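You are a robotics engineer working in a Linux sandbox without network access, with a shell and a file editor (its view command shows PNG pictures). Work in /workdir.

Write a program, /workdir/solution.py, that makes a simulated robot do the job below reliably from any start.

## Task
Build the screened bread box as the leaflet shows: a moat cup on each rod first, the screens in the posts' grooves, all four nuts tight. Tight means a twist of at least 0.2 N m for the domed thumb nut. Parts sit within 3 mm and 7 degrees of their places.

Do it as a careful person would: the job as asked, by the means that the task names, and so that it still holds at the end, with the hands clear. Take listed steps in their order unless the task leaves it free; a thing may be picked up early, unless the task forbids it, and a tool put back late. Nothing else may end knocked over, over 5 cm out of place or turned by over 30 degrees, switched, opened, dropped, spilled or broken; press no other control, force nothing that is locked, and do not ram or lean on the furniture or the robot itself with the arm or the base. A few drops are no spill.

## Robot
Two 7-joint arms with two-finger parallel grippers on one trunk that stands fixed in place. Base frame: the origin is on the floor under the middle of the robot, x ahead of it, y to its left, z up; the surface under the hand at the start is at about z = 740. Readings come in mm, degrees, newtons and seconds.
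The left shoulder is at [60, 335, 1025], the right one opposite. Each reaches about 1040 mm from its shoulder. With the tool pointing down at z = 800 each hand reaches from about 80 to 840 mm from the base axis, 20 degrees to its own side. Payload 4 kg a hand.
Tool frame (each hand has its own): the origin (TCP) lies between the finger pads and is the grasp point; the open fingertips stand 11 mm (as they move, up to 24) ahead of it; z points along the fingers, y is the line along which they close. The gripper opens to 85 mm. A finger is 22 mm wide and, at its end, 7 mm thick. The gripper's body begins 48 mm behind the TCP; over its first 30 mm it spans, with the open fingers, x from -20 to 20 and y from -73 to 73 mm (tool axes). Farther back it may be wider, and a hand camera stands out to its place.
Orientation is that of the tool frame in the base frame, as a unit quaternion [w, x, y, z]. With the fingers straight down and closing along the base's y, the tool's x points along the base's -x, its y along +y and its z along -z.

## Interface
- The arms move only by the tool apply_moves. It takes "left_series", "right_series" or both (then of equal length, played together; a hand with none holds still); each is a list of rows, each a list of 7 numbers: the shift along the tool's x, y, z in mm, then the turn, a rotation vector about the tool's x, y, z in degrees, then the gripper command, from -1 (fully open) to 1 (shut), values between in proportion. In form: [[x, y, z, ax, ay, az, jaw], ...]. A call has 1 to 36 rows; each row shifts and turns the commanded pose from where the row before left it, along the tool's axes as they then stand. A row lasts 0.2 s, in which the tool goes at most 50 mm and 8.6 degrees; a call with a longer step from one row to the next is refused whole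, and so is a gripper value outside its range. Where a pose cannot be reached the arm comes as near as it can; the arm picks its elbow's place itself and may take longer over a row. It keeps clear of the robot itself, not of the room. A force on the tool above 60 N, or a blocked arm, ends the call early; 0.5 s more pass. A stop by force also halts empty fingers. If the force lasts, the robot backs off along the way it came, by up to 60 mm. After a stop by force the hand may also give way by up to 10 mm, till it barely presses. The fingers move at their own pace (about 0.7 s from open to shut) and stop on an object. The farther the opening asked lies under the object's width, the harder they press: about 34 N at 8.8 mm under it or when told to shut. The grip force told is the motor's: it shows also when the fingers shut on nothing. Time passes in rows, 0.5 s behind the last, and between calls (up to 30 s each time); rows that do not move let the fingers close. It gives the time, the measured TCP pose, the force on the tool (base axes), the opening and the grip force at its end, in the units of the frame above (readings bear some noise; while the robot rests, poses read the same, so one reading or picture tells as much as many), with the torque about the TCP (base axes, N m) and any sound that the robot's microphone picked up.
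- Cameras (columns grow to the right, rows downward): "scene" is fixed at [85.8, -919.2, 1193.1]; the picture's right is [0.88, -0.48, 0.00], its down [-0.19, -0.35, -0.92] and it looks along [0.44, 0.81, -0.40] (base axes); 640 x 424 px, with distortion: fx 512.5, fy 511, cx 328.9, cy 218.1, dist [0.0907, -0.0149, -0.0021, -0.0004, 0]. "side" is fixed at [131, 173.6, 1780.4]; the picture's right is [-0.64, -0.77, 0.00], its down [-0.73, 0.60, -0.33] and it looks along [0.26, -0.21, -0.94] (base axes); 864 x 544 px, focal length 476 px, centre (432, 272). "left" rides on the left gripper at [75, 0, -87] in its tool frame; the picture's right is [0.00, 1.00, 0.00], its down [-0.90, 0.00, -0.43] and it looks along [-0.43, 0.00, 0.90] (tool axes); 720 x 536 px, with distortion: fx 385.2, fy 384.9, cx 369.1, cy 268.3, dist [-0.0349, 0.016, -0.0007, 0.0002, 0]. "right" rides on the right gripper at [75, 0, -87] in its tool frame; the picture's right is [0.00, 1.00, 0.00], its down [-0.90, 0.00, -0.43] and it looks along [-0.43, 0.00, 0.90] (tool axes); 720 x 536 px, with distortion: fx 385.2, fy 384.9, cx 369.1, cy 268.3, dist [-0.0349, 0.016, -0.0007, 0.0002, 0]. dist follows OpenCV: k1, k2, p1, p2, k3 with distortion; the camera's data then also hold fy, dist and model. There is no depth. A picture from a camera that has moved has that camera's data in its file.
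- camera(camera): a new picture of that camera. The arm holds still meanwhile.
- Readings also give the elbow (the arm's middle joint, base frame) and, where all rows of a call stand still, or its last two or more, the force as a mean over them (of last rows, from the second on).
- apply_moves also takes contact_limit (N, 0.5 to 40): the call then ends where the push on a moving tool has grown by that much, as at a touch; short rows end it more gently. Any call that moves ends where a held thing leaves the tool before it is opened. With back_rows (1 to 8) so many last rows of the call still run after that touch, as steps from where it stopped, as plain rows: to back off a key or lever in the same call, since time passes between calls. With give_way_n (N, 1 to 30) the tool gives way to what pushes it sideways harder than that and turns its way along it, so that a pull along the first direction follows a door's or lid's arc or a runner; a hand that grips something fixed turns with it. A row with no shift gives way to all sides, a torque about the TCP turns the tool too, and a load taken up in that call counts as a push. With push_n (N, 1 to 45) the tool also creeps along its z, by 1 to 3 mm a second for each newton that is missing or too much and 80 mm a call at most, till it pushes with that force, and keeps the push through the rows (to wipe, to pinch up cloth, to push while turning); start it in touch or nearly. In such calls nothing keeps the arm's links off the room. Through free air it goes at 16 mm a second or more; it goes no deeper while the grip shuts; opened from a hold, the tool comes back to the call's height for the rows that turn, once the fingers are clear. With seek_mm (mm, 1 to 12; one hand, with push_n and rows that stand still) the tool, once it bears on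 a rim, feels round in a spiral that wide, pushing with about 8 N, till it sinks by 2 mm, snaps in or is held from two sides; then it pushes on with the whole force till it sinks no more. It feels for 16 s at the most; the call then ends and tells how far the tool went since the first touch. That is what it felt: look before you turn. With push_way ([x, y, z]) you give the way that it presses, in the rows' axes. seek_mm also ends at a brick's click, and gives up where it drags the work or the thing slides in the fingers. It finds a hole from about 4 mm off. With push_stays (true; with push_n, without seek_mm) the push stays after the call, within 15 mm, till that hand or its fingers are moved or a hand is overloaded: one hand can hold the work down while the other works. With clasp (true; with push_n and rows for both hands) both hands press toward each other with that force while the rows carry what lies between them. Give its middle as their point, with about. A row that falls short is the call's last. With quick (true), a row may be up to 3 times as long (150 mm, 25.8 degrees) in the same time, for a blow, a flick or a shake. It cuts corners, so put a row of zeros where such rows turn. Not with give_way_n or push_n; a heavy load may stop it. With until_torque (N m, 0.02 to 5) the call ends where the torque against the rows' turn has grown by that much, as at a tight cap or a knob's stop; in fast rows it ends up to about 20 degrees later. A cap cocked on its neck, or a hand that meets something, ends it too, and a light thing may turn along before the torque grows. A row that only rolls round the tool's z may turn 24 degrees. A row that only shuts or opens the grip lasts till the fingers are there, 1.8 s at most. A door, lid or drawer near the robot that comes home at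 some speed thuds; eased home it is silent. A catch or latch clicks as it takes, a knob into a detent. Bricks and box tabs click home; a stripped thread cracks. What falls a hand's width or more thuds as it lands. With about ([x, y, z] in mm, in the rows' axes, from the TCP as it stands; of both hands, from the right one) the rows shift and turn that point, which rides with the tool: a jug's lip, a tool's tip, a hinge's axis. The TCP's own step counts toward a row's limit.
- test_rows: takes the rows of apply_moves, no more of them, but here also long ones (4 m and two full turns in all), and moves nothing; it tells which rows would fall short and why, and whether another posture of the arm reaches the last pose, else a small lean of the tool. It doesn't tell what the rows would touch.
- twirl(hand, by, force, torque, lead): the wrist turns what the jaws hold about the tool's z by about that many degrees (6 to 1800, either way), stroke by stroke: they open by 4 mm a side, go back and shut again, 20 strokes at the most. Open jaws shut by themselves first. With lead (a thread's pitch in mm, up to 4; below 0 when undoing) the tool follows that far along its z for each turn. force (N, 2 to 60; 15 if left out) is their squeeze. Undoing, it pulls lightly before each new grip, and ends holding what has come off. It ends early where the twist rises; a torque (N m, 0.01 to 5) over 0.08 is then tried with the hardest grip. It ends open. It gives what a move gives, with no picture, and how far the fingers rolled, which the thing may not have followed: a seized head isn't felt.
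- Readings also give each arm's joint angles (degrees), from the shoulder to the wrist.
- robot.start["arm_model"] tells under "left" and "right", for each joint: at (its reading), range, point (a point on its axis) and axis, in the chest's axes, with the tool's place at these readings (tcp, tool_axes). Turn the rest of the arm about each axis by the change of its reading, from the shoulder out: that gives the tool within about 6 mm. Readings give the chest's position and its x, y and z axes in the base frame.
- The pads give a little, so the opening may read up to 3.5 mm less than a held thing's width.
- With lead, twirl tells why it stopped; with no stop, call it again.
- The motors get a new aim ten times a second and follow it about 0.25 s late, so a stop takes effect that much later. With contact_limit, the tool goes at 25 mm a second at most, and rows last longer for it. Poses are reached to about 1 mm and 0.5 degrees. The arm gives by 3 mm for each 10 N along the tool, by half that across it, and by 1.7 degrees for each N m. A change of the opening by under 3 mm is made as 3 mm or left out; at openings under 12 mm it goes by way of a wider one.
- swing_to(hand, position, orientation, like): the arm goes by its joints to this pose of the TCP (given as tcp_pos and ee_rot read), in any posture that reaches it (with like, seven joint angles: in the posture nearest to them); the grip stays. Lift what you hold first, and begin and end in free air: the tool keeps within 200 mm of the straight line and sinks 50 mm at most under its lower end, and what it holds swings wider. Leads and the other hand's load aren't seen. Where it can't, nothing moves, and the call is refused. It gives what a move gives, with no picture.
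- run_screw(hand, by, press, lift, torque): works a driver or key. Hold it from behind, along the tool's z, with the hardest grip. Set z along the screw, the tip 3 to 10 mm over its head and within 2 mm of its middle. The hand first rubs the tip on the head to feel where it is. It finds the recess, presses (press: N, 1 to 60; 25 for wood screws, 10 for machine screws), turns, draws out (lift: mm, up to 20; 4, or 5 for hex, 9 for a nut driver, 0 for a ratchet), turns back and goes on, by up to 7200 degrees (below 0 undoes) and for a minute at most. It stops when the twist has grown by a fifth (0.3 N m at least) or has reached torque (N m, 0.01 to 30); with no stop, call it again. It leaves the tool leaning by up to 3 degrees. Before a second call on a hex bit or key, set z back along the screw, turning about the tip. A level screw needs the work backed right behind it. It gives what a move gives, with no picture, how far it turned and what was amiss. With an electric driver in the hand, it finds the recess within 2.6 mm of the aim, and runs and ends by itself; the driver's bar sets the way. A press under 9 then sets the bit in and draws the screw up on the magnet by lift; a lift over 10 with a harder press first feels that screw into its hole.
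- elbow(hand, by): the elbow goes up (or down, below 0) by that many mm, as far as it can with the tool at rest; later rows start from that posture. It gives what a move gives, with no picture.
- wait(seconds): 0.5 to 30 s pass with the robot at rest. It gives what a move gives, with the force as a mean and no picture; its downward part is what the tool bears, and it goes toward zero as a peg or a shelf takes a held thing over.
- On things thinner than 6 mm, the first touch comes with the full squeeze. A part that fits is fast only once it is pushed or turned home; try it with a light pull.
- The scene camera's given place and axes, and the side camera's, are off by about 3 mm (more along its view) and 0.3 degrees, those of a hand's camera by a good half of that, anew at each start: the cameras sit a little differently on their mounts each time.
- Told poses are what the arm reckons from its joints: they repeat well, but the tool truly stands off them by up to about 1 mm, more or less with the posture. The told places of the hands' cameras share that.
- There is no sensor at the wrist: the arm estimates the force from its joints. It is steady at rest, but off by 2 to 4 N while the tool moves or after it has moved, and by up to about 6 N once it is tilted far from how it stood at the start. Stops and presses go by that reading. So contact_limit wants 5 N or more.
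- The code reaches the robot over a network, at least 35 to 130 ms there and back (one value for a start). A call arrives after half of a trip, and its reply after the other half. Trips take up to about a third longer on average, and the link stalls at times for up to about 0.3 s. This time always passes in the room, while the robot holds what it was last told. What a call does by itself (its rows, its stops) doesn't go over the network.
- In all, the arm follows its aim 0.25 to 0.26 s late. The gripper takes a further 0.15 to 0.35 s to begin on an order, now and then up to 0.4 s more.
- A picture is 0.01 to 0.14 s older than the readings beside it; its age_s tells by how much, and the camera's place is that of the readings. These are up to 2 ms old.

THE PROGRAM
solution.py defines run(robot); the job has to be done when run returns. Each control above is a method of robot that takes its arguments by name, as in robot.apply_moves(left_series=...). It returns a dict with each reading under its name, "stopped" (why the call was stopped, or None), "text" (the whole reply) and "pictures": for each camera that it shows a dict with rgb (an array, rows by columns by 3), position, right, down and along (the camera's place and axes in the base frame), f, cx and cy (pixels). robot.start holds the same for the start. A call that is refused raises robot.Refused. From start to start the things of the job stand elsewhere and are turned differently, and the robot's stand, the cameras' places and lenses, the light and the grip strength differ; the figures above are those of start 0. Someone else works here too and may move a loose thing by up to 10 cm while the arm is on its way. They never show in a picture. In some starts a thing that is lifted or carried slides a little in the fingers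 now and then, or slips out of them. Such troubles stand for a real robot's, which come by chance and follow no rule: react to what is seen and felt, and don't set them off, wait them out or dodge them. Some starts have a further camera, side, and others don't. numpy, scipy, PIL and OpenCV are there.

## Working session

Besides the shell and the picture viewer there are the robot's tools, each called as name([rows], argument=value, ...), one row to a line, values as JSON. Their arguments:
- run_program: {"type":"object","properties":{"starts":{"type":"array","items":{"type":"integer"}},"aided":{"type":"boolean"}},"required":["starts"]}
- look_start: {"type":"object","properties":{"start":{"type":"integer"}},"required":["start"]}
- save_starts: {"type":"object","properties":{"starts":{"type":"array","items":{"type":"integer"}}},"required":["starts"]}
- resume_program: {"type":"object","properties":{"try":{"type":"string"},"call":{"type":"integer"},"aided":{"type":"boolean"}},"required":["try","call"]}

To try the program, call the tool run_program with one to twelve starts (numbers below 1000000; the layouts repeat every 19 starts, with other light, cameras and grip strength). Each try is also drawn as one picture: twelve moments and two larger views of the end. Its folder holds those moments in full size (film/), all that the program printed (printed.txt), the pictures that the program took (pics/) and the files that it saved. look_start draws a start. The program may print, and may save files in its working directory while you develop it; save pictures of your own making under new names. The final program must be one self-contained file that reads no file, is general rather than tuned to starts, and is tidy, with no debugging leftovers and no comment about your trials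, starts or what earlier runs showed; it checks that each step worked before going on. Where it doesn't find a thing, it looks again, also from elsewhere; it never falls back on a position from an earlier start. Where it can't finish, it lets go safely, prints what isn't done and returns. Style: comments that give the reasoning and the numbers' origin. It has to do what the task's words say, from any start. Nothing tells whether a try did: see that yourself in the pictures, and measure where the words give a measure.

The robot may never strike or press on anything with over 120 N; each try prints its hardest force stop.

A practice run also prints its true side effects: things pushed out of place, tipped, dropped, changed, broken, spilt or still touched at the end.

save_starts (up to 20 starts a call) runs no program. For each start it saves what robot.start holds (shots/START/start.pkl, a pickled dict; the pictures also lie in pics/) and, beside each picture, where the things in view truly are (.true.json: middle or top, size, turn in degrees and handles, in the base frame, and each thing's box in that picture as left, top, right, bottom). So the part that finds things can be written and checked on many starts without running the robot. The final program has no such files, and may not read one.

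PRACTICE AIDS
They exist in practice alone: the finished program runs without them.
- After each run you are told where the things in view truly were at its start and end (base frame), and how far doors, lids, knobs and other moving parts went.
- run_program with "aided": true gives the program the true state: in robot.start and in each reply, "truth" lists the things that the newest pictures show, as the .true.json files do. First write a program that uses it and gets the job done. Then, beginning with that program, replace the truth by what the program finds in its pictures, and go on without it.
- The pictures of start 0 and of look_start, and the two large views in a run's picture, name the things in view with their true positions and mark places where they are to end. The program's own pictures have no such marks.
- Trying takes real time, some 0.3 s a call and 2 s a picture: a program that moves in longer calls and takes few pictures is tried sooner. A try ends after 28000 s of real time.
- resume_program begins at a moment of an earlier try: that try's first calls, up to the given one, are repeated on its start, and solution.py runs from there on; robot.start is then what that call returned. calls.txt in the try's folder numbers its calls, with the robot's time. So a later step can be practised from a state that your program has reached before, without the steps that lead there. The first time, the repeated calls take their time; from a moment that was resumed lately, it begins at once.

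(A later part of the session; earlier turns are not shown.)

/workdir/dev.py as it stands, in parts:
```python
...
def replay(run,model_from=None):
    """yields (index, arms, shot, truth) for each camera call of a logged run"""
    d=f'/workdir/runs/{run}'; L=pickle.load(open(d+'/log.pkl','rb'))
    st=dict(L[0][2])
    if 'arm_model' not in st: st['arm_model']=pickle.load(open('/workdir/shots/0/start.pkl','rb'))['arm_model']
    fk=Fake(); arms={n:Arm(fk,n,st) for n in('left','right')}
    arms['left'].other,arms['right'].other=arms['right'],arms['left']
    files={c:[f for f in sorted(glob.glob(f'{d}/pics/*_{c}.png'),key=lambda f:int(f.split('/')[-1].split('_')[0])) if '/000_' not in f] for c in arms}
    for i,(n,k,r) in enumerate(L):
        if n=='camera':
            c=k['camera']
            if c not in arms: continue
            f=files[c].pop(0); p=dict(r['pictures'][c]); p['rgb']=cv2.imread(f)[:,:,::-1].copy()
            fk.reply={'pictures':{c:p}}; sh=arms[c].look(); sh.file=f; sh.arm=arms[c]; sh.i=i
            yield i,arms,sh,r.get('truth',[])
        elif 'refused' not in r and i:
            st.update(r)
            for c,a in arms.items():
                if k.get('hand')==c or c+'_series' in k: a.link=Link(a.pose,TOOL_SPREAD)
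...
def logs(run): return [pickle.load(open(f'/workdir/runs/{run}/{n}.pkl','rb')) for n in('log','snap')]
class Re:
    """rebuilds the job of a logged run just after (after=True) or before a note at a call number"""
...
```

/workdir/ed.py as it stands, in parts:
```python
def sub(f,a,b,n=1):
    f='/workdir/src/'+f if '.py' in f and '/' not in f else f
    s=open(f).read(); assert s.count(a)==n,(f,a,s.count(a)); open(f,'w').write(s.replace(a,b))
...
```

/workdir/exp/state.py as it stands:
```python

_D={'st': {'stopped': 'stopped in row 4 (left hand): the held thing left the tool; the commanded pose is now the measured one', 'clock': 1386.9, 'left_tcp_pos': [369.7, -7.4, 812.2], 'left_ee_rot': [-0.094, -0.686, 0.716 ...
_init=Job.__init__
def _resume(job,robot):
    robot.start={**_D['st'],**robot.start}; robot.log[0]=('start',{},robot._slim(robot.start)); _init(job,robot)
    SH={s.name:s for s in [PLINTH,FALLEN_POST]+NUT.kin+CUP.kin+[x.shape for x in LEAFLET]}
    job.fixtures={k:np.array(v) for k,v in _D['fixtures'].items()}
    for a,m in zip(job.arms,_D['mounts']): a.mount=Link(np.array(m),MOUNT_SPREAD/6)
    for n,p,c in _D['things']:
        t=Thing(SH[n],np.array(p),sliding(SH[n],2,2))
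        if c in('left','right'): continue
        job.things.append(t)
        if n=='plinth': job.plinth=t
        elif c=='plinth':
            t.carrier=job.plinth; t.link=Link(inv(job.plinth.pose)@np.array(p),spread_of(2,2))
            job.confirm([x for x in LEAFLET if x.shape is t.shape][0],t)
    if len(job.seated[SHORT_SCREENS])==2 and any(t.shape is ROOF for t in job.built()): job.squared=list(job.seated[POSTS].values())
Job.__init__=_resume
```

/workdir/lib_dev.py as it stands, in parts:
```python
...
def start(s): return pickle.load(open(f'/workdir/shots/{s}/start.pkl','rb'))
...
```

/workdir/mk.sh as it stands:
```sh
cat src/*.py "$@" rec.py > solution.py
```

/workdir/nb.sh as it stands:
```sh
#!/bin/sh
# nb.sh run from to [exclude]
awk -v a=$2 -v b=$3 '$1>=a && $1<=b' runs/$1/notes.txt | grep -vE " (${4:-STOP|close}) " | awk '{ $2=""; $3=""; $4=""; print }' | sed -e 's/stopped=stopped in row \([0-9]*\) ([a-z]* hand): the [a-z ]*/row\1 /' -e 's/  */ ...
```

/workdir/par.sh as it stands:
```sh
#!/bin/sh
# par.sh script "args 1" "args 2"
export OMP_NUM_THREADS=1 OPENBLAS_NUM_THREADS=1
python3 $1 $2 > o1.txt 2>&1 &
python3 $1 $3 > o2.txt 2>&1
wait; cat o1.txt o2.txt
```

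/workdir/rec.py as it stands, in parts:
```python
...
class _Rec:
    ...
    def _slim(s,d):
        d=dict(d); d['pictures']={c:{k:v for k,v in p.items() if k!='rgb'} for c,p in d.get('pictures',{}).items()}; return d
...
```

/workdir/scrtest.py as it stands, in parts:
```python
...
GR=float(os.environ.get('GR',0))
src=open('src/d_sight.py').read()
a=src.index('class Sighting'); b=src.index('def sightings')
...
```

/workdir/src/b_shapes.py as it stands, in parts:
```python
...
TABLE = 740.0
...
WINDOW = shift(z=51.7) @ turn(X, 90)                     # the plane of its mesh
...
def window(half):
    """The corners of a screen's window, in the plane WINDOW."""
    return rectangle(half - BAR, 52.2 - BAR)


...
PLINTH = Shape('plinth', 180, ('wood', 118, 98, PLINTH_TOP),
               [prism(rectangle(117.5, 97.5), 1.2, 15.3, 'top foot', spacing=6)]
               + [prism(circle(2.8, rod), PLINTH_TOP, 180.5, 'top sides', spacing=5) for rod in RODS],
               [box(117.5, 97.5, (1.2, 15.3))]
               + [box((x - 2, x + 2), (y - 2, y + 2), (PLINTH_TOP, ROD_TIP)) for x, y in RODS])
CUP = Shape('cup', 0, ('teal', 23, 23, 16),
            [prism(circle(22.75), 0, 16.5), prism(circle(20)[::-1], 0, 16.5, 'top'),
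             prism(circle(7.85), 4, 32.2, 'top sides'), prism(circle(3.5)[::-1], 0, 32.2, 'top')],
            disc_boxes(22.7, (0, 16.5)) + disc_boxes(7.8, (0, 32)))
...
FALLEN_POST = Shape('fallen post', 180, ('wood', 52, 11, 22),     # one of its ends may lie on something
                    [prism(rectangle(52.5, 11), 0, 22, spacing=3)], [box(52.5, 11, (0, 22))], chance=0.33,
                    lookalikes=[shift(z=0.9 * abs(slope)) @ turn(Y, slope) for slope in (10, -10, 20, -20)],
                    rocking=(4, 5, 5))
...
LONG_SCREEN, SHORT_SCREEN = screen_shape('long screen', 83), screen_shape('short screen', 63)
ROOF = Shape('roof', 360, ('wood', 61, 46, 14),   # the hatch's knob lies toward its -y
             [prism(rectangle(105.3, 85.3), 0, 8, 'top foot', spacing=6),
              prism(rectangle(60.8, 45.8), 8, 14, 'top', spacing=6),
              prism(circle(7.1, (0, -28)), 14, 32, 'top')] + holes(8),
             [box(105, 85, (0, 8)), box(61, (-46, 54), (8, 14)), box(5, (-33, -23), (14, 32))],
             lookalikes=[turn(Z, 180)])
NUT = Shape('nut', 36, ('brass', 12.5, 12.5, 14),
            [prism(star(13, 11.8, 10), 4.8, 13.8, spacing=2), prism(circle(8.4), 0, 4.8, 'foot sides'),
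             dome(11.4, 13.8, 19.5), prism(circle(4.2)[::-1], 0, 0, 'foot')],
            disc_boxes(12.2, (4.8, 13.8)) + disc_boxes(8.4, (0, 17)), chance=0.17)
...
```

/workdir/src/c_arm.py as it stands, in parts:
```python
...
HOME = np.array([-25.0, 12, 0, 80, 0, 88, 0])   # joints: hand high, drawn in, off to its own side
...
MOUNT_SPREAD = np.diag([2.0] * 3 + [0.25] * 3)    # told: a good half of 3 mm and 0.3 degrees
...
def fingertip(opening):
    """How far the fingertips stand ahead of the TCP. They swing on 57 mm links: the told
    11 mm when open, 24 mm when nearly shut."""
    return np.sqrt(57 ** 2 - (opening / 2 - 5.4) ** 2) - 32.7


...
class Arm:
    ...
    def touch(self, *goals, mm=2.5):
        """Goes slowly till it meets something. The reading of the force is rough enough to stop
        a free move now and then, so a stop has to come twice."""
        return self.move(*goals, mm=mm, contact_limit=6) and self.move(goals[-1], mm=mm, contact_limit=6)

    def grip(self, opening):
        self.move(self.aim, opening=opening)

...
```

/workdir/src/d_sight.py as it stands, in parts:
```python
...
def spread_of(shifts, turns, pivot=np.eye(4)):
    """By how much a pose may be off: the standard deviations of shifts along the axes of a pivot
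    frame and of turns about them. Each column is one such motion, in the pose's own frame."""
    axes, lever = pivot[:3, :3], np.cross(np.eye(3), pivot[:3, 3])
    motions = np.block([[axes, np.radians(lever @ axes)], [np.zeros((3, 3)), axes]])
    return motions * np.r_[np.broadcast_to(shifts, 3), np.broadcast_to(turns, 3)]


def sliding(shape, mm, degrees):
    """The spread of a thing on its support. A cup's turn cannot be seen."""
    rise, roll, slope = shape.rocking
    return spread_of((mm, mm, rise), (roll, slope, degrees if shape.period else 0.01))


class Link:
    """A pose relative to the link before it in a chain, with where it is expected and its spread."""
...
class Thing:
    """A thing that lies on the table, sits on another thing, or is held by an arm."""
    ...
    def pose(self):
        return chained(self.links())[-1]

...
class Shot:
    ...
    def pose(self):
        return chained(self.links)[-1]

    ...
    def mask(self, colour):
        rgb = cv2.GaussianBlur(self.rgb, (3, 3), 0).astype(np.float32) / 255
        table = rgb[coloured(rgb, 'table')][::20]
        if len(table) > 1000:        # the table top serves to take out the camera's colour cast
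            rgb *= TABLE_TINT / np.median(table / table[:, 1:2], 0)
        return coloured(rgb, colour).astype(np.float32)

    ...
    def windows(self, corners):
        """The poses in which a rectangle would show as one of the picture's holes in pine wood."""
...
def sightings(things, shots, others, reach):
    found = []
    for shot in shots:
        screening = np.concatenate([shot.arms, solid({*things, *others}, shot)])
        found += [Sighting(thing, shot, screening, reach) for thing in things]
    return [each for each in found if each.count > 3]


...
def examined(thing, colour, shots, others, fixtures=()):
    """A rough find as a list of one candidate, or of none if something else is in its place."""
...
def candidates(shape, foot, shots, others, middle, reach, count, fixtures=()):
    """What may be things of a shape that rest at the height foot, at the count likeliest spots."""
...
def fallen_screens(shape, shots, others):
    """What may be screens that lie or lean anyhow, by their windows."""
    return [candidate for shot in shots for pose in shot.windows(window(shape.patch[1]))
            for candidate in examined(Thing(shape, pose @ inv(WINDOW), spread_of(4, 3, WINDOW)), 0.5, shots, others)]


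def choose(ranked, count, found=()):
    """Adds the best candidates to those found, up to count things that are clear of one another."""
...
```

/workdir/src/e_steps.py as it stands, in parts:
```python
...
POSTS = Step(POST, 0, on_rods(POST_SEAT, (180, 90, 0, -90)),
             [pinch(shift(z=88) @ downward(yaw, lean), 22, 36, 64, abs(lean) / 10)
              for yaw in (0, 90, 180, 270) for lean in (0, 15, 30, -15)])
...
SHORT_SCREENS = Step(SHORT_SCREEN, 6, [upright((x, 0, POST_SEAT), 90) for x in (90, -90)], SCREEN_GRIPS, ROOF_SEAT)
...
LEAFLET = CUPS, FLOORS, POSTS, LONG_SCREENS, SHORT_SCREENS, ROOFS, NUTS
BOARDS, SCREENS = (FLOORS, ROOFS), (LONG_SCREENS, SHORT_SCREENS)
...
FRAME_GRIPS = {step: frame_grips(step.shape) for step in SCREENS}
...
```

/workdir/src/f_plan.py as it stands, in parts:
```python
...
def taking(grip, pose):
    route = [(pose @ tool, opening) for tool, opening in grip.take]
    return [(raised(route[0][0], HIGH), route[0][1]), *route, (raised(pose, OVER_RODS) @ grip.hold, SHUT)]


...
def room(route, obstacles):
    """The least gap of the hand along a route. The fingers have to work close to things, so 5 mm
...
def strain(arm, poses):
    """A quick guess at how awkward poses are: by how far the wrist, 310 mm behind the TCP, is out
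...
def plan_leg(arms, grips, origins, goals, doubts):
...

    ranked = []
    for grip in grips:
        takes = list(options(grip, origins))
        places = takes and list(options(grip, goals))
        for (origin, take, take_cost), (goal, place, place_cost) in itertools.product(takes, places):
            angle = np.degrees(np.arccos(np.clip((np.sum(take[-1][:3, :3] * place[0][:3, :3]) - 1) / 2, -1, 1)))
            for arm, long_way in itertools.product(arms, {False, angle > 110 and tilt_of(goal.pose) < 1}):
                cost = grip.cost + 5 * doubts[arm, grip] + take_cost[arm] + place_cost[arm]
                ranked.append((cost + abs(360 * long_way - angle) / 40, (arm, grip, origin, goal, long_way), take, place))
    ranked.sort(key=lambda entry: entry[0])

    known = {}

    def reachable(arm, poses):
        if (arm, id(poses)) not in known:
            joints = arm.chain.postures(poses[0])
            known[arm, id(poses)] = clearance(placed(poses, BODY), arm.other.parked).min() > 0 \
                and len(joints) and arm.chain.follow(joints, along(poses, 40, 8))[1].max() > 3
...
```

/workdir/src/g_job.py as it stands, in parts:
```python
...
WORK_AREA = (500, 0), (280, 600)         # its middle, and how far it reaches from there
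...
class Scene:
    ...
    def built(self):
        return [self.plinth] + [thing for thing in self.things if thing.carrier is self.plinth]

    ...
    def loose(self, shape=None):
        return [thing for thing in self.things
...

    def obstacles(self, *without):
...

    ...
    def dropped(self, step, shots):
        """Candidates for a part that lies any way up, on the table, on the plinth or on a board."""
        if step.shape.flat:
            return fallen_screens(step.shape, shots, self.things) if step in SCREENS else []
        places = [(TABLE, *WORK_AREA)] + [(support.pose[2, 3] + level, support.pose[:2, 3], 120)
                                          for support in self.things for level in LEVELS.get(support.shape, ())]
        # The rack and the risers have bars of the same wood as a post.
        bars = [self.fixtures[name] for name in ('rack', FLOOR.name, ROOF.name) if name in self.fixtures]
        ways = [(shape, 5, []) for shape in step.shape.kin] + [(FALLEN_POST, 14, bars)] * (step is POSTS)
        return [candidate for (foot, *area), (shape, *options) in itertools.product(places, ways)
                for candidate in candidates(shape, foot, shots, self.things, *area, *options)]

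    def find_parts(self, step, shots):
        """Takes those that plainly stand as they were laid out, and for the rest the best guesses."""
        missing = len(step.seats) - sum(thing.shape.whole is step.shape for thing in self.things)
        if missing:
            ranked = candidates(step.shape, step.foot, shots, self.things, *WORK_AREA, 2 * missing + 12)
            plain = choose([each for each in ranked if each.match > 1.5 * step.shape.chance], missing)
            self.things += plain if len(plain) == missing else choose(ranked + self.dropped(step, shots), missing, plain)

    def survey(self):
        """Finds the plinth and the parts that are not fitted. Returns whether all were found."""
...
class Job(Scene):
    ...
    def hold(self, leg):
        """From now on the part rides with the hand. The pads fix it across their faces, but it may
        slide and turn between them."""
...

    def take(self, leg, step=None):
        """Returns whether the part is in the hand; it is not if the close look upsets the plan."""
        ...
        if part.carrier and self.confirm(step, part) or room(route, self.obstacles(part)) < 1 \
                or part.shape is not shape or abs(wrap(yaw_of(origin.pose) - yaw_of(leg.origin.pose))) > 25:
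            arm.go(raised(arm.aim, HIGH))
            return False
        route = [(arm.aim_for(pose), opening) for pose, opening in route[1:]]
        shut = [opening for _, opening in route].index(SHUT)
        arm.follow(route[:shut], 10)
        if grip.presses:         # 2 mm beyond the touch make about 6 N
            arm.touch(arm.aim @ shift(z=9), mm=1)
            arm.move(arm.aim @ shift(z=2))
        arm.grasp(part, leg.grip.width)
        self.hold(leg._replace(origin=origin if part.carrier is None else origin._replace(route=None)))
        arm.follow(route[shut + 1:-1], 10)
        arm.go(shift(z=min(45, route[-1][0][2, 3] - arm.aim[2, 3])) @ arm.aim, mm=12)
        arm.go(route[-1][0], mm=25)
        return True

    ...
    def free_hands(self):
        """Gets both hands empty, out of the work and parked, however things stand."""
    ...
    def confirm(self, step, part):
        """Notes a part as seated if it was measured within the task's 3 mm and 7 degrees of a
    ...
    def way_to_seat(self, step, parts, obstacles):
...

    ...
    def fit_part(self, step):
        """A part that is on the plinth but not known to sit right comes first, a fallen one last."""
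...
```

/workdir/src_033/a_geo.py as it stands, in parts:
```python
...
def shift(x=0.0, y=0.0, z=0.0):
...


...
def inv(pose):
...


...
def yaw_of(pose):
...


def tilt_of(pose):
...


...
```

```bash
cd /workdir; cat > mkres.py <<'E'
"""mkres.py run:call ...: writes exp/state.py, which lets the dev build go on from those moments (and stop after the step)"""
from dev import *
DS=[]
for a in sys.argv[1:]:
    run,call=a.split(':'); call=int(call); L,S=logs(run); st={}
    for n,k,r in L[:call+1]:
        if 'refused' not in r: st.update(r)
    st={k:v for k,v in st.items() if k not in('pictures','text','truth')}
    sn=[s for s in S if s['call']<=call][-1]
    DS.append(dict(st=st,things=[(n,p.tolist(),c) for n,p,c in sn['things']],fixtures={k:np.array(v).tolist() for k,v in sn['fixtures'].items()},mounts=[m.tolist() for m in sn['mounts']]))
open('exp/state.py','w').write('\n_DS='+repr(json.loads(json.dumps(DS)))+'''
_init=Job.__init__
class _Done(Exception): pass
def _resume(job,robot):
    _D=min(_DS,key=lambda d:sum(np.linalg.norm(np.subtract(d['st'][k],robot.start[k])) for k in('left_tcp_pos','right_tcp_pos') if k in robot.start)+abs(d['st']['clock']-robot.start['clock'])/20)
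    robot.start={**_D['st'],**robot.start}; robot.log[0]=('start',{},robot._slim(robot.start)); _init(job,robot)
    SH={s.name:s for s in [PLINTH,FALLEN_POST]+NUT.kin+CUP.kin+[x.shape for x in LEAFLET]}
    job.fixtures={k:np.array(v) for k,v in _D['fixtures'].items()}
    for a,m in zip(job.arms,_D['mounts']): a.mount=Link(np.array(m),MOUNT_SPREAD/6)
    for n,p,c in _D['things']:
        t=Thing(SH[n],np.array(p),sliding(SH[n],2,2))
        if c in('left','right'): continue
        job.things.append(t)
        if n=='plinth': job.plinth=t
        elif c=='plinth':
            t.carrier=job.plinth; t.link=Link(inv(job.plinth.pose)@np.array(p),spread_of(2,2))
            job.confirm([x for x in LEAFLET if x.shape is t.shape][0],t)
    if len(job.seated[SHORT_SCREENS])==2 and any(t.shape is ROOF for t in job.built()): job.squared=list(job.seated[POSTS].values())
    del _NOTES[:]
    step=[s for s in LEAFLET if len(job.seated[s])<len(s.seats)][0]; fit_part=job.fit_part; survey=job.survey; count=itertools.count()
    def fit_(s):
        fit_part(s)
        if len(job.seated[step])==len(step.seats): job.free_hands(); raise _Done('step done')
    def survey_():
        if next(count)>6: raise _Done('too many surveys')
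        return survey()
    job.fit_part,job.survey=fit_,survey_
Job.__init__=_resume
''')
E
python3 - <<'E'
from dev import *
L,S=logs('043_start71')
for s in S:
    if 66<=s['call']<=106 and s['tag']=='close': n,p,c=s['things'][s['part']]; print(s['call'],n,p[:3,3],round(yaw_of(p)))
E
W=150 sh nb.sh 033_start57 410 560 "STOP|line|measure|close|down" | cut -c1-130; W=150 sh nb.sh 041_start57 400 560 "STOP|line|measure|close|down"| cut -c1-130; tail -3 runs/041_start57/calls.txt | cut -c1-150; ls runs/041_start57
```

```text
71 nut upside down [363.98  25.   739.69] 2
84 nut on its side [ 338.97 -220.91  740.27] 90
88 nut on its side [ 338.65 -221.2   739.95] -90
93 nut on its side [ 339.46 -221.32  740.07] -90
106 nut [347.08  74.06 740.17] 106
411 turned by=4.7
417 turned by=-0.2
418 way what=short screen arm=right at=[316. 264. 746.] seat=0 to=[ 508. -129. 796.] worth=-16
426 trouble what=the right hand did not arrive: stopped in row 6 right hand: the held thing left the tool; the comm
457 survey plint510,-39,-91 floor510,-40,-91 long 579,-40,89 long 440,-37,-91 post578,-131,89 post438,-127,1 post442,52,-90 post58
485 survey plint510,-39,-91 floor510,-40,-91 long 580,-40,89 long 439,-37,-91 post579,-131,88 post438,-127,1 post442,53,-91 post58
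485 way what=short screen arm=right at=[283. 273. 746.] seat=0 to=[ 508. -129. 796.] worth=-10
494 sunk mm=5.0
513 seated miss=[ 1.6 -0.9 -0.4] turned=0.9 tilt=0.8
513 way what=square arm=right at=[ 438. -128. 796.] grip=0 turned=4.8
518 turned by=4.4
524 turned by=0.5
525 trouble what=no short screen is to be seen
553 survey plint510,-39,-91 floor510,-39,-91 long 580,-40,89 long 440,-37,-91 post578,-131,90 post438,-127,-1 post442,53,-91 post5
553 trouble what=there is no way for a short screen to its seat
499 1082.4 s apply_moves
500 1083.6 s apply_moves
501 1089.8 s swing_to
calls.txt
film
film.png
log.pkl
notes.txt
pics
printed.txt
snap.pkl
solution.py
```

```bash
cd /workdir; W=120 sh nb.sh 033_start61 728 850 "STOP|line|close" | tail -8; python3 mkres.py 033_start61:694 033_start57:525 041_start57:501 033_start75:706; sh mk.sh exp/state.py
```

```text
805 down felt=8.3
808 measure match=[84, 0.28, 24, 0.35] built=[0.73, 0.64] at=[702.7 -79. 928.1] tilt=12.6
811 measure match=[74, 0.32, 36, 0.46] built=[0.71, 0.64] at=[698.3 -76.9 928.7] tilt=3.3
814 measure match=[71, 0.33, 25, 0.4] built=[0.72, 0.63] at=[704.9 -79.3 925.9] tilt=1.5
816 trouble what=the nut has slipped out of the fingers
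848 doubtful match=0.16 at=[699.7 -83.8 911.9] tilt=4.5
848 survey plint619,-4,177 floor618,-5,177 roof618,-5,177 long 622,65,177 long 615,-74,177 short708,-9,-93 short529,0,-9
848 way what=nut arm=left at=[345. -21. 740.] seat=2 to=[712. 61. 909.] worth=-7
```

resume_program(try="033_start57", call=525, aided=true)

```text
start 57: the program ran to its end; ended at 1806 s after 235 calls; force stops 0; side effects: none; picture: runs/044_start57/film.png
truly, at the start (base frame, mm): bread box plinth middle [510.0, -40.0, 831.0], turned -90.0 degrees; rimmed floor board middle [541.0, 231.0, 768.0], turned -94.0 degrees; green roof board middle [501.0, -295.0, 769.0], turned -81.0 degrees; moat cup middle [293.0, -211.0, 756.0], turned -91.0 degrees; grooved post middle [371.0, -141.0, 792.0], turned -62.0 degrees; moat cup middle [285.0, -281.0, 756.0], turned -95.0 degrees; grooved post middle [354.0, -276.0, 792.0], turned 65.0 degrees; moat cup middle [300.0, -391.0, 756.0], turned -90.0 degrees; grooved post middle [315.0, -335.0, 792.0], turned 7.0 degrees; moat cup middle [355.0, -477.0, 756.0], turned 70.0 degrees; grooved post middle [504.0, -446.0, 792.0], turned -178.0 degrees; long fly screen middle [383.0, 245.0, 798.0], turned -105.0 degrees; long fly screen middle [350.0, 254.0, 798.0], turned -105.0 degrees; short fly screen middle [317.0, 263.0, 798.0], turned -105.0 degrees; short fly screen middle [284.0, 271.0, 798.0], turned -105.0 degrees; domed thumb nut middle [348.0, -10.0, 750.0], turned -51.0 degrees
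truly, at the end (base frame, mm): bread box plinth middle [511.0, -40.0, 831.0], turned -91.0 degrees; rimmed floor board middle [511.0, -41.0, 794.0], turned -91.0 degrees; green roof board middle [501.0, -295.0, 769.0], turned -81.0 degrees; moat cup middle [443.0, 51.0, 772.0], turned -124.0 degrees; grooved post middle [439.0, -128.0, 848.0], turned -1.0 degrees; moat cup middle [583.0, 49.0, 772.0], turned -77.0 degrees; grooved post middle [579.0, -132.0, 848.0], turned 90.0 degrees; moat cup middle [439.0, -129.0, 772.0], turned -95.0 degrees; grooved post middle [442.0, 51.0, 848.0], turned -91.0 degrees; moat cup middle [579.0, -132.0, 772.0], turned 71.0 degrees; grooved post middle [582.0, 49.0, 848.0], turned 179.0 degrees; long fly screen middle [580.0, -40.0, 848.0], turned -91.0 degrees; long fly screen middle [440.0, -38.0, 848.0], turned -91.0 degrees; short fly screen middle [402.0, 172.0, 765.0], turned -121.0 degrees; short fly screen middle [510.0, -130.0, 848.0], turned 178.0 degrees; domed thumb nut middle [348.0, -10.0, 750.0], turned -51.0 degrees
Trouble: there is no way for a short screen to its seat.
Trouble: the fingers shut to 0.0 mm on the short screen.
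Trouble: there is no way for a short screen to its seat.
Trouble: there is no way for a short screen to its seat.
Trouble: the fingers shut to 0.0 mm on the short screen.
Trouble: there is no way for a short screen to its seat.
Trouble: the fingers shut to 0.0 mm on the short screen.
run(r)
         ~~~~^^^
  File "solution.py", line 2175, in run
    if not job.survey():
           ~~~~~~~~~~^^
  File "solution.py", line 2209, in survey_
    if next(count)>6: raise _Done('too many surveys')
                      ^^^^^^^^^^^^^^^^^^^^^^^^^^^^^^^
<run_path>._Done: too many surveys
```

```bash
cd /workdir; W=170 sh nb.sh 044_start57 0 900 "stroke|line" | head -70; tail -5 runs/044_start57/notes.txt | cut -c1-200
```

```text
30 survey plint510,-39,-91 floor510,-39,-91 long 580,-40,89 long 440,-37,-91 post578,-131,89 post438,-128,-1 post442,53,-91 post582,50,179 cup443,52,-106 cup582,50,-46 cu
30 trouble what=there is no way for a short screen to its seat
58 survey plint510,-39,-91 floor510,-39,-91 long 579,-40,89 long 440,-37,-91 post578,-131,90 post438,-127,-1 post442,53,-90 post582,50,179 cup442,52,-106 cup582,50,-46 cu
58 way what=short screen arm=left at=[460. 186. 742.] seat=None to=[ 560. 0. 1030.] worth=-12
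62 close near=['plin', 32, 0.35, 'floo', 5, 0.5, 'cup', 10, 0.31, 'shor', 211, 0.71, 'nut', 48, 0.55, 'nut', 16, 0.52] at=[460.7 186.6 742.4] tilt=65.6 true-est=[-0.4 -2.
67 trouble what=the fingers shut to 0.0 mm on the short screen
98 survey plint510,-39,-91 floor510,-39,-91 long 580,-40,89 long 440,-37,-91 post579,-131,90 post438,-128,-1 post442,53,-91 post582,50,179 cup443,52,-106 cup582,50,-46 cu
98 trouble what=there is no way for a short screen to its seat
126 survey plint510,-39,-91 floor510,-39,-91 long 580,-40,89 long 440,-37,-91 post578,-131,89 post438,-127,-1 post442,53,-91 post582,50,179 cup443,52,-106 cup582,50,-46 c
126 trouble what=there is no way for a short screen to its seat
154 survey plint510,-39,-91 floor510,-39,-91 long 579,-40,89 long 440,-37,-91 post578,-131,90 post438,-127,-1 post442,53,-90 post582,50,178 cup442,52,-106 cup582,50,-46 c
154 way what=short screen arm=right at=[447. 150. 742.] seat=None to=[ 560. 0. 1030.] worth=-10
157 close near=['plin', 30, 0.66, 'floo', 7, 0.55, 'cup', 86, 0.74, 'shor', 205, 0.72, 'nut', 92, 0.57] at=[446.6 150.1 741.1] tilt=65.6 true-est=[ 0.4 -1.4] foot=740.0 p
162 trouble what=the fingers shut to 0.0 mm on the short screen
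193 survey plint510,-39,-91 floor510,-39,-91 long 580,-40,89 long 440,-37,-91 post579,-131,90 post438,-127,-1 post442,53,-91 post582,50,179 cup442,52,-106 cup582,50,-46 c
193 trouble what=there is no way for a short screen to its seat
221 survey plint510,-39,-91 floor510,-39,-91 long 580,-40,89 long 440,-38,-91 post578,-131,89 post438,-127,-1 post442,53,-91 post582,50,179 cup443,52,-106 cup582,50,-46 c
221 way what=short screen arm=right at=[445. 140. 754.] seat=None to=[ 560. 0. 1030.] worth=-2
225 close near=['plin', 15, 0.38, 'floo', 4, 0.34, 'cup', 61, 0.74, 'shor', 231, 0.77, 'nut', 34, 0.44, 'nut', 83, 0.52] at=[444.8 140.2 752.9] tilt=74.6 true-est=[-0.3 -
231 trouble what=the fingers shut to 0.0 mm on the short screen
  File "solution.py", line 2209, in survey_
    if next(count)>6: raise _Done('too many surveys')
                      ^^^^^^^^^^^^^^^^^^^^^^^^^^^^^^^
<run_path>._Done: too many surveys
```

```bash
cd /workdir; cat calls.py; python3 calls.py 044_start57 62 68 | cut -c1-260; python3 calls.py 044_start57 157 163| cut -c1-260; python3 calls.py 044_start57 225 232| cut -c1-260; cat show.py; python3 show.py 044_start57:62 044_start57:157 044_start57:225
```

```text
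import pickle,sys,numpy as np
from scipy.spatial.transform import Rotation as R
np.set_printoptions(suppress=True,linewidth=220,precision=1)
L=pickle.load(open(f'runs/{sys.argv[1]}/log.pkl','rb')); a,b=int(sys.argv[2]),int(sys.argv[3]); st={}
for i,(n,k,r) in enumerate(L[:b+1]):
    st.update(r)
    if i<a or n=='camera': continue
    h=k.get('hand') or ('left' if 'left_series' in k else 'right'); w,x,y,z=st[h+'_ee_rot']; M=R.from_quat([x,y,z,w]).as_matrix()
    print(i,n[:5],h[0],len(k.get(h+'_series',[])),{a:b for a,b in k.items() if a in('contact_limit','until_torque','seek_mm')} or '',np.array(st[h+'_tcp_pos']),f'yaw{np.degrees(np.arctan2(-M[1,0],-M[0,0])):.0f} w{st[h+"_width"]}',np.array(st[h+'_force']).round(),*([np.array(st[h+'_joint angles']).round()] if len(sys.argv)>4 else []),(r.get('stopped') or r.get('refused') or '')[:60],'|'.join(l[:110] for l in r.get('text','').splitlines() if not l.startswith(('clock','left','right','chest','stopped'))))
63 apply l 1 {'contact_limit': 10} [389.4 164.6 864.3] yaw-102 w16.9 [ 1. -1.  1.]  
64 apply l 7 {'contact_limit': 10} [374.  166.9 810.9] yaw-102 w16.9 [ 1.  0. -0.]  
65 apply l 10 {'contact_limit': 6} [371.6 168.2 802.4] yaw-102 w17.3 [ 1. -2.  0.]  
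66 apply l 1  [371.5 168.4 800.2] yaw-102 w16.9 [ 2. -2.  1.]  
67 apply l 1  [371.1 167.6 800.3] yaw-102 w0.0 [ 3. -0.  0.]  
68 apply l 1  [371.1 167.5 800.4] yaw-102 w11.9 [ 3. -1. -0.]  
158 apply r 1 {'contact_limit': 10} [372.1 160.5 862.8] yaw53 w16.9 [-0. -2.  1.]  
159 apply r 7 {'contact_limit': 10} [359.1 169.3 809.6] yaw53 w16.9 [-0. -0.  3.]  
160 apply r 9 {'contact_limit': 6} [357.4 171.6 801. ] yaw53 w16.6 [-1. -1.  2.]  
161 apply r 1  [357.  172.  799.1] yaw53 w16.9 [-0. -3.  3.]  
162 apply r 1  [357.1 172.  799.4] yaw53 w0.0 [-1. -1.  2.]  
163 apply r 1  [356.8 172.1 799. ] yaw53 w11.9 [-1.  0.  2.]  
226 apply r 1 {'contact_limit': 10} [366.   94.1 831.9] yaw-40 w16.9 [-2. -0.  1.]  
227 apply r 7 {'contact_limit': 10} [367.4 117.6 782.4] yaw-40 w16.9 [ 0. -1.  2.]  
228 apply r 10 {'contact_limit': 6} [367.3 121.1 777.2] yaw-40 w17.3 [-1. -1.  2.] stopped in row 10 (right hand): the force on the tool change 
229 apply r 3 {'contact_limit': 6} [366.9 121.2 776.1] yaw-40 w17.3 [-2. -2.  6.]  
230 apply r 1  [366.8 121.8 775. ] yaw-40 w16.9 [-2. -3.  8.]  
231 apply r 1  [368.9 122.7 775. ] yaw-40 w0.0 [-1. -1.  7.]  
232 apply r 1  [367.9 122.5 774.7] yaw-40 w11.9 [-1. -1.  2.]  
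from dev import *
ims=[]
for a in sys.argv[1:]:
    run,call=a.split(':')[:2]; r=Re(run,int(call)); r.show(scale=0.9,raw=a.endswith(':r')); ims.append(cv2.imread('v1.png'))
W=max(i.shape[1] for i in ims)
cv2.imwrite('v1.png',np.vstack([np.pad(i,((0,0),(0,W-i.shape[1]),(0,0))) for i in ims]))
```

View /workdir/v1.png

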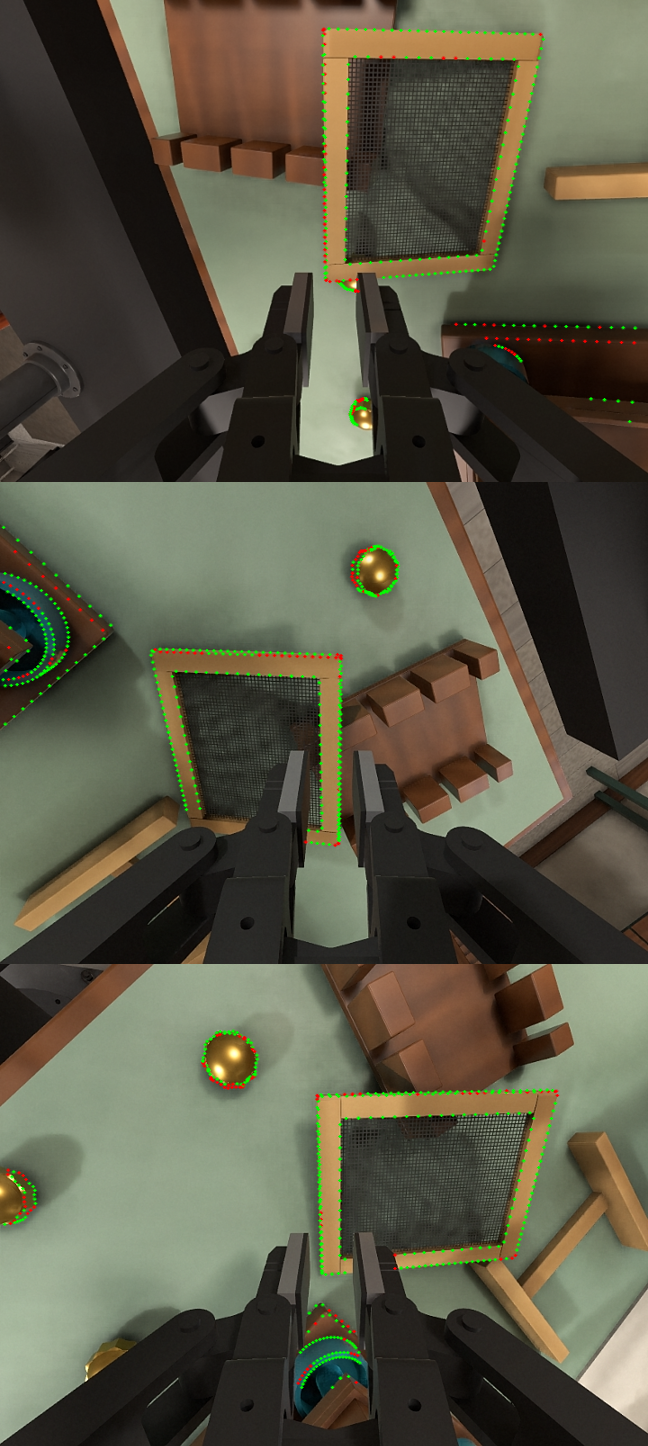

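```bash
cd /workdir; cat exp/flat2.py | head -50; cat runs/042_start57/printed.txt | tail -12 | cut -c1-200; cat > t.py <<'E'
from dev import *
import dev
for call in map(int,sys.argv[1:]):
    r=Re('044_start57',call,True,'survey'); job=r.job
    for a in job.arms: a.state[a.name+'_joint angles']=HOME.tolist()
    part=[t for t in job.loose(SHORT_SCREEN)][0]; t0=time.time()
    ob=job.obstacles(part); out=[]
    for si,spin in enumerate(part.spins):
        for gi,g in enumerate(FRAME_GRIPS[SHORT_SCREENS]):
            route=taking(g,part.pose@spin); tip=(part.pose@spin@g.hold@shift(z=24.2))[:3,3]
            if (part.pose@spin@g.hold)[2,2]<0: out.append((si,gi,round(tip[2]-TABLE),round(room(route,ob)),[round(strain(a,[p for p,_ in route])) for a in job.arms]))
    print(call,[o for o in out if o[3]>0 and o[1]%2==0])
    legs=job.way_to_seat(SHORT_SCREENS,[part],job.obstacles)
    print(call,legs and [(l.arm.name,round(l.worth),l.goal.pose[:3,3],round(yaw_of(l.goal.pose)),round(tilt_of(l.goal.pose))) for l in legs],round(time.time()-t0),flush=True)
E
sh par.sh t.py "30 58" "126 221"
```

```text
def run(robot):
    job = Job(robot); arm = job.arms[1]; job.free_hands()
    s = Thing(SHORT_SCREEN, upright((344, -403, 743), -44) @ shift(0, 52) @ turn(X, 90), spread_of(4, 3, shift(z=52))); job.things = job.built() + [s]
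    hold = frame((0, 0, 98.7), X, -Y) @ shift(z=-24.3)
    best = None
    for flip in np.eye(4), shift(z=104) @ turn(Y, 180):
        for side in 1, -1:
            h = frame((0, 0, 98.7), side * X, -Y) @ shift(z=-24.3); p = s.pose @ flip @ h
            joints, ease = posture_for(arm, [raised(p, HIGH), p], job.obstacles(s))
            if best is None or ease > best[0]: best = ease, joints, flip, h, side
    _, joints, flip, hold, side = best; s.link = Link(s.pose @ flip, s.link.spread)
    job.travel(arm, joints)
    def look():
        arm.go(s.pose @ hold @ shift(z=-60), opening=22)
        shots = [arm.look()]; s.link.spread = spread_of((5, .3, 5), (.2, 4, .2), shift(z=52)); s.link.expected = s.link.pose
        relocate(s.link, [s], shots, job.things, s.link.spread); return agreement(fit([s], shots, job.things))
    def at(): return (inv(s.pose) @ arm.link.pose @ shift(z=24.2))[:3, 3]
    print(look(), moved(s.pose, 52 * Z))
    arm.grip(SHUT)
    for z in 0, -25, -50, 0, 22:
        p = s.pose @ shift(z=z) @ hold
        arm.go(arm.aim_for(p @ shift(z=-9)))
        st = arm.move(arm.aim_for(p @ shift(z=7)), mm=0.7, contact_limit=6)
        print(z, bool(st), at(), arm.state[arm.name + '_force'])
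        arm.go(arm.aim_for(p @ shift(z=-9)))
    for tilt, shut, press in (0, 0, 2), (8, 0, 2), (8, 8, 2), (0, 8, 3), (-5, 0, 3):
        print('--', tilt, shut, press, round(look(), 2))
        p = s.pose @ shift(z=98.7) @ turn(X, tilt) @ shift(z=-98.7) @ hold
        arm.go(arm.aim_for(p @ shift(z=-10)), opening=16)
        arm.move(arm.aim_for(p @ shift(z=3)), mm=1, contact_limit=6); a = at()
        arm.move(arm.aim @ shift(z=press)); arm.grip(shut); w = arm.width
        st = arm.move(shift(z=40) @ arm.aim, mm=5); print(a, w, arm.width, st and st[:60]); arm.look()
        arm.move(shift(z=-38) @ arm.aim if not st and arm.width > 4 else arm.aim, mm=5); arm.grip(22)
0 True [-0.14  1.6  98.33] [-0.3, 1.9, 1.3]
22 True [  0.34   3.32 120.18] [-0.1, 0.4, 1.7]
-- 0 0 2 0.53
[-0.31  3.48 98.88] 0.0 0.0 None
-- 8 0 2 0.85
[ 0.34  0.21 99.19] 11.2 11.2 None
-- 8 8 2 0.84
[ 0.47 -0.47 99.28] 11.2 11.2 None
-- 0 8 3 0.84
[ 0.12  1.42 98.89] 7.2 7.2 None
-- -5 0 3 0.84
[ 0.28  2.6  98.93] 0.0 0.0 None
30 []
30 None 0
58 [(0, 2, 4, 2, [14, 31]), (0, 10, 12, 15, [13, 50]), (0, 12, 24, 15, [14, 48]), (1, 0, 43, 4, [13, 20]), (1, 2, 43, 4, [13, 26]), (1, 4, 43, 13, [12, 14]), (1, 8, 24, 15, [13, 48])]
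58 [('left', -12, array([ 560.,    0., 1030.]), 0, 45), ('right', -3, array([511.85,  51.12, 795.86]), -1, 0)] 17
126 []
126 None 0
221 [(0, 4, 22, 4, [12, 3]), (0, 10, 30, 17, [11, 13]), (0, 12, 38, 20, [11, 14]), (1, 0, 39, 2, [10, 6]), (1, 2, 46, 7, [10, 7]), (1, 4, 33, 9, [11, 5]), (1, 6, 46, 14, [11, 13]), (1, 8, 38, 20, [10, 12])]
221 [('right', -2, array([ 560.,    0., 1030.]), 180, 45), ('left', 0, array([511.99,  51.  , 796.09]), -1, 0)] 23
```

```bash
cd /workdir; cat > t.py <<'E'
from dev import *
L,S=logs('044_start57')
for s in S:
    if s['tag']=='survey': print(s['call'],[(n,p[:3,3].round(),round(tilt_of(p))) for n,p,c in s['things'] if n=='short screen' and not c])
r=Re('044_start57',30,True,'survey'); job=r.job
job.things=[t for t in job.things if not(t.shape is SHORT_SCREEN and t.carrier is None)]
for nm,R in ('up',candidates(SHORT_SCREEN,746,r.shots,job.things,*WORK_AREA,14)),('fallen',fallen_screens(SHORT_SCREEN,r.shots,job.things)):
    for c in sorted(R,key=lambda c:-c.score)[:4]: print(nm,round(c.score,1),round(c.match,2),c.thing.pose[:3,3].round(),round(tilt_of(c.thing.pose)),round(sum(e.share.sum() for e in sightings([c.thing],r.shots,job.things,3))))
E
python3 t.py
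```

```text
30 [('short screen', array([606., -18., 746.]), 6)]
58 [('short screen', array([460., 186., 742.]), 66)]
98 [('short screen', array([ 515., -155.,  746.]), 3)]
126 [('short screen', array([ 504., -150.,  746.]), 2)]
154 [('short screen', array([447., 150., 742.]), 66)]
193 [('short screen', array([ 501., -155.,  745.]), 3)]
221 [('short screen', array([445., 140., 754.]), 75)]
up 0.2 0.28 [605.  -8. 746.] 2 210
up -1.9 0.25 [ 508. -161.  747.] 2 261
up -12.7 0.15 [548. 295. 745.] 1 587
up -14.1 0.16 [532. 218. 747.] 1 581
fallen 174.4 0.77 [460. 186. 742.] 66 693
fallen 9.5 0.3 [422. 227. 800.] 106 639
fallen -19.9 0.21 [458. 164. 767.] 95 607
fallen -33.7 0.17 [423. 214. 820.] 128 645
```

```bash
cd /workdir; python3 - <<'E'
from ed import *
sub('g_job.py',"""            plain = choose([each for each in ranked if each.match > 1.5 * step.shape.chance], missing)
""","""            plain = choose([each for each in ranked if each.match > 1.5 * step.shape.chance and step not in SCREENS], missing)
""")
sub('g_job.py','''        """Takes those that plainly stand as they were laid out, and for the rest the best guesses."""''','''        """Takes those that plainly stand as they were laid out, and for the rest the best guesses.
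        The box has so many long straight edges that no screen counts as plain."""''')
sub('g_job.py',"""            return fallen_screens(step.shape, shots, self.things) if step in SCREENS else []""",
"""            return fallen_screens(step.shape, shots, self.things) if step in SCREENS else []""")
sub('d_sight.py',"""            for candidate in examined(Thing(shape, pose @ inv(WINDOW), spread_of(4, 3, WINDOW)), 0.5, shots, others)]""",
"""            for candidate in examined(Thing(shape, pose @ inv(WINDOW), spread_of(4, 3, WINDOW)), 0.5, shots, others)
            if 10 < tilt_of(candidate.thing.pose) < 170]""")
sub('f_plan.py',"""                cost = grip.cost + 5 * doubts[arm, grip] + take_cost[arm] + place_cost[arm]
""","""                cost = grip.cost + 5 * doubts[arm, grip] + take_cost[arm] + place_cost[arm]
                cost += grip.presses * (take[2][2, 3] - TABLE - 35)      # a raised edge would give way
""")
sub('g_job.py',"arm.touch(arm.aim @ shift(z=9), mm=1)","arm.touch(arm.aim @ shift(z=arm.aim[2, 3] - TABLE - fingertip(grip.opening)), mm=1)")
E
cat > t.py <<'E'
from dev import *
for call in map(int,sys.argv[1:]):
    r=Re('044_start57',call,True,'survey'); job=r.job; job.look_around=lambda:r.shots; t0=time.time(); job.survey()
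    for a in job.arms: a.state[a.name+'_joint angles']=HOME.tolist()
    part=[t for t in job.loose(SHORT_SCREEN)][0]; print(part.pose[:3,3],tilt_of(part.pose),round(time.time()-t0))
    legs=job.way_to_seat(SHORT_SCREENS,[part],job.obstacles)
    print(call,legs and [(l.arm.name,round(l.worth),(l.origin.pose@l.grip.hold)[:3,3],round(yaw_of(l.goal.pose)),round(tilt_of(l.goal.pose))) for l in legs],round(time.time()-t0),flush=True)
E
sh par.sh t.py "30 98" "126 193"; sh mk.sh exp/state.py
```

```text
[460.14 186.24 742.02] 65.61955215407924 23
30 [('left', -19, array([462.61, 247.86, 773.38]), 0, 45), ('right', -3, array([ 560.  ,  -73.54, 1103.54]), -1, 0)] 42
[ 515.32 -154.93  745.73] 2.5503533334085957 25
98 None 25
[ 504.64 -149.7   746.38] 1.9146969856357121 22
126 None 22
[ 501.64 -154.61  745.37] 2.5464082134953094 25
193 None 25
```

```bash
cd /workdir; cat > t.py <<'E'
from dev import *
for call in map(int,sys.argv[1:]):
  r=Re('044_start57',call,True,'survey'); job=r.job
  job.things=[t for t in job.things if t.carrier is job.plinth or t.shape in(PLINTH,ROOF)]
  for nm,R in ('up',candidates(SHORT_SCREEN,746,r.shots,job.things,*WORK_AREA,14)),('fallen',fallen_screens(SHORT_SCREEN,r.shots,job.things)):
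    for c in sorted(R,key=lambda c:-c.score)[:3]: print(call,nm,round(c.score,1),round(c.match,2),c.thing.pose[:3,3].round(),round(tilt_of(c.thing.pose)),round(sum(e.share.sum() for e in sightings([c.thing],r.shots,job.things,3))))
  print([[ (p[:3,3].round(),round(tilt_of(p))) for p in s.windows(window(63))] for s in r.shots[:6]])
  if call==98: cv2.imwrite('v1.png',np.vstack([np.hstack([cv2.resize(np.hstack([s.rgb[:,:,::-1],np.repeat(s.mask('pine')[...,None]*255,3,2).astype(np.uint8)]),None,fx=.5,fy=.5) for s in r.shots[i:i+2]]) for i in(0,2,4)]))
E
sh par.sh t.py "98" "126"
```

```text
98 up 8.7 0.41 [ 502. -155.  746.] 2 230
98 up -6.6 0.14 [611. -10. 746.] 4 263
98 up -7.7 0.15 [ 434. -155.  746.] 3 395
[[], [], [], [], [], []]
126 up 10.3 0.49 [605. -12. 746.] 6 218
126 up 1.4 0.3 [ 496. -155.  746.] 2 259
126 up -18.2 0.09 [517. 238. 745.] 2 575
[[], [], [], [], [], []]
```

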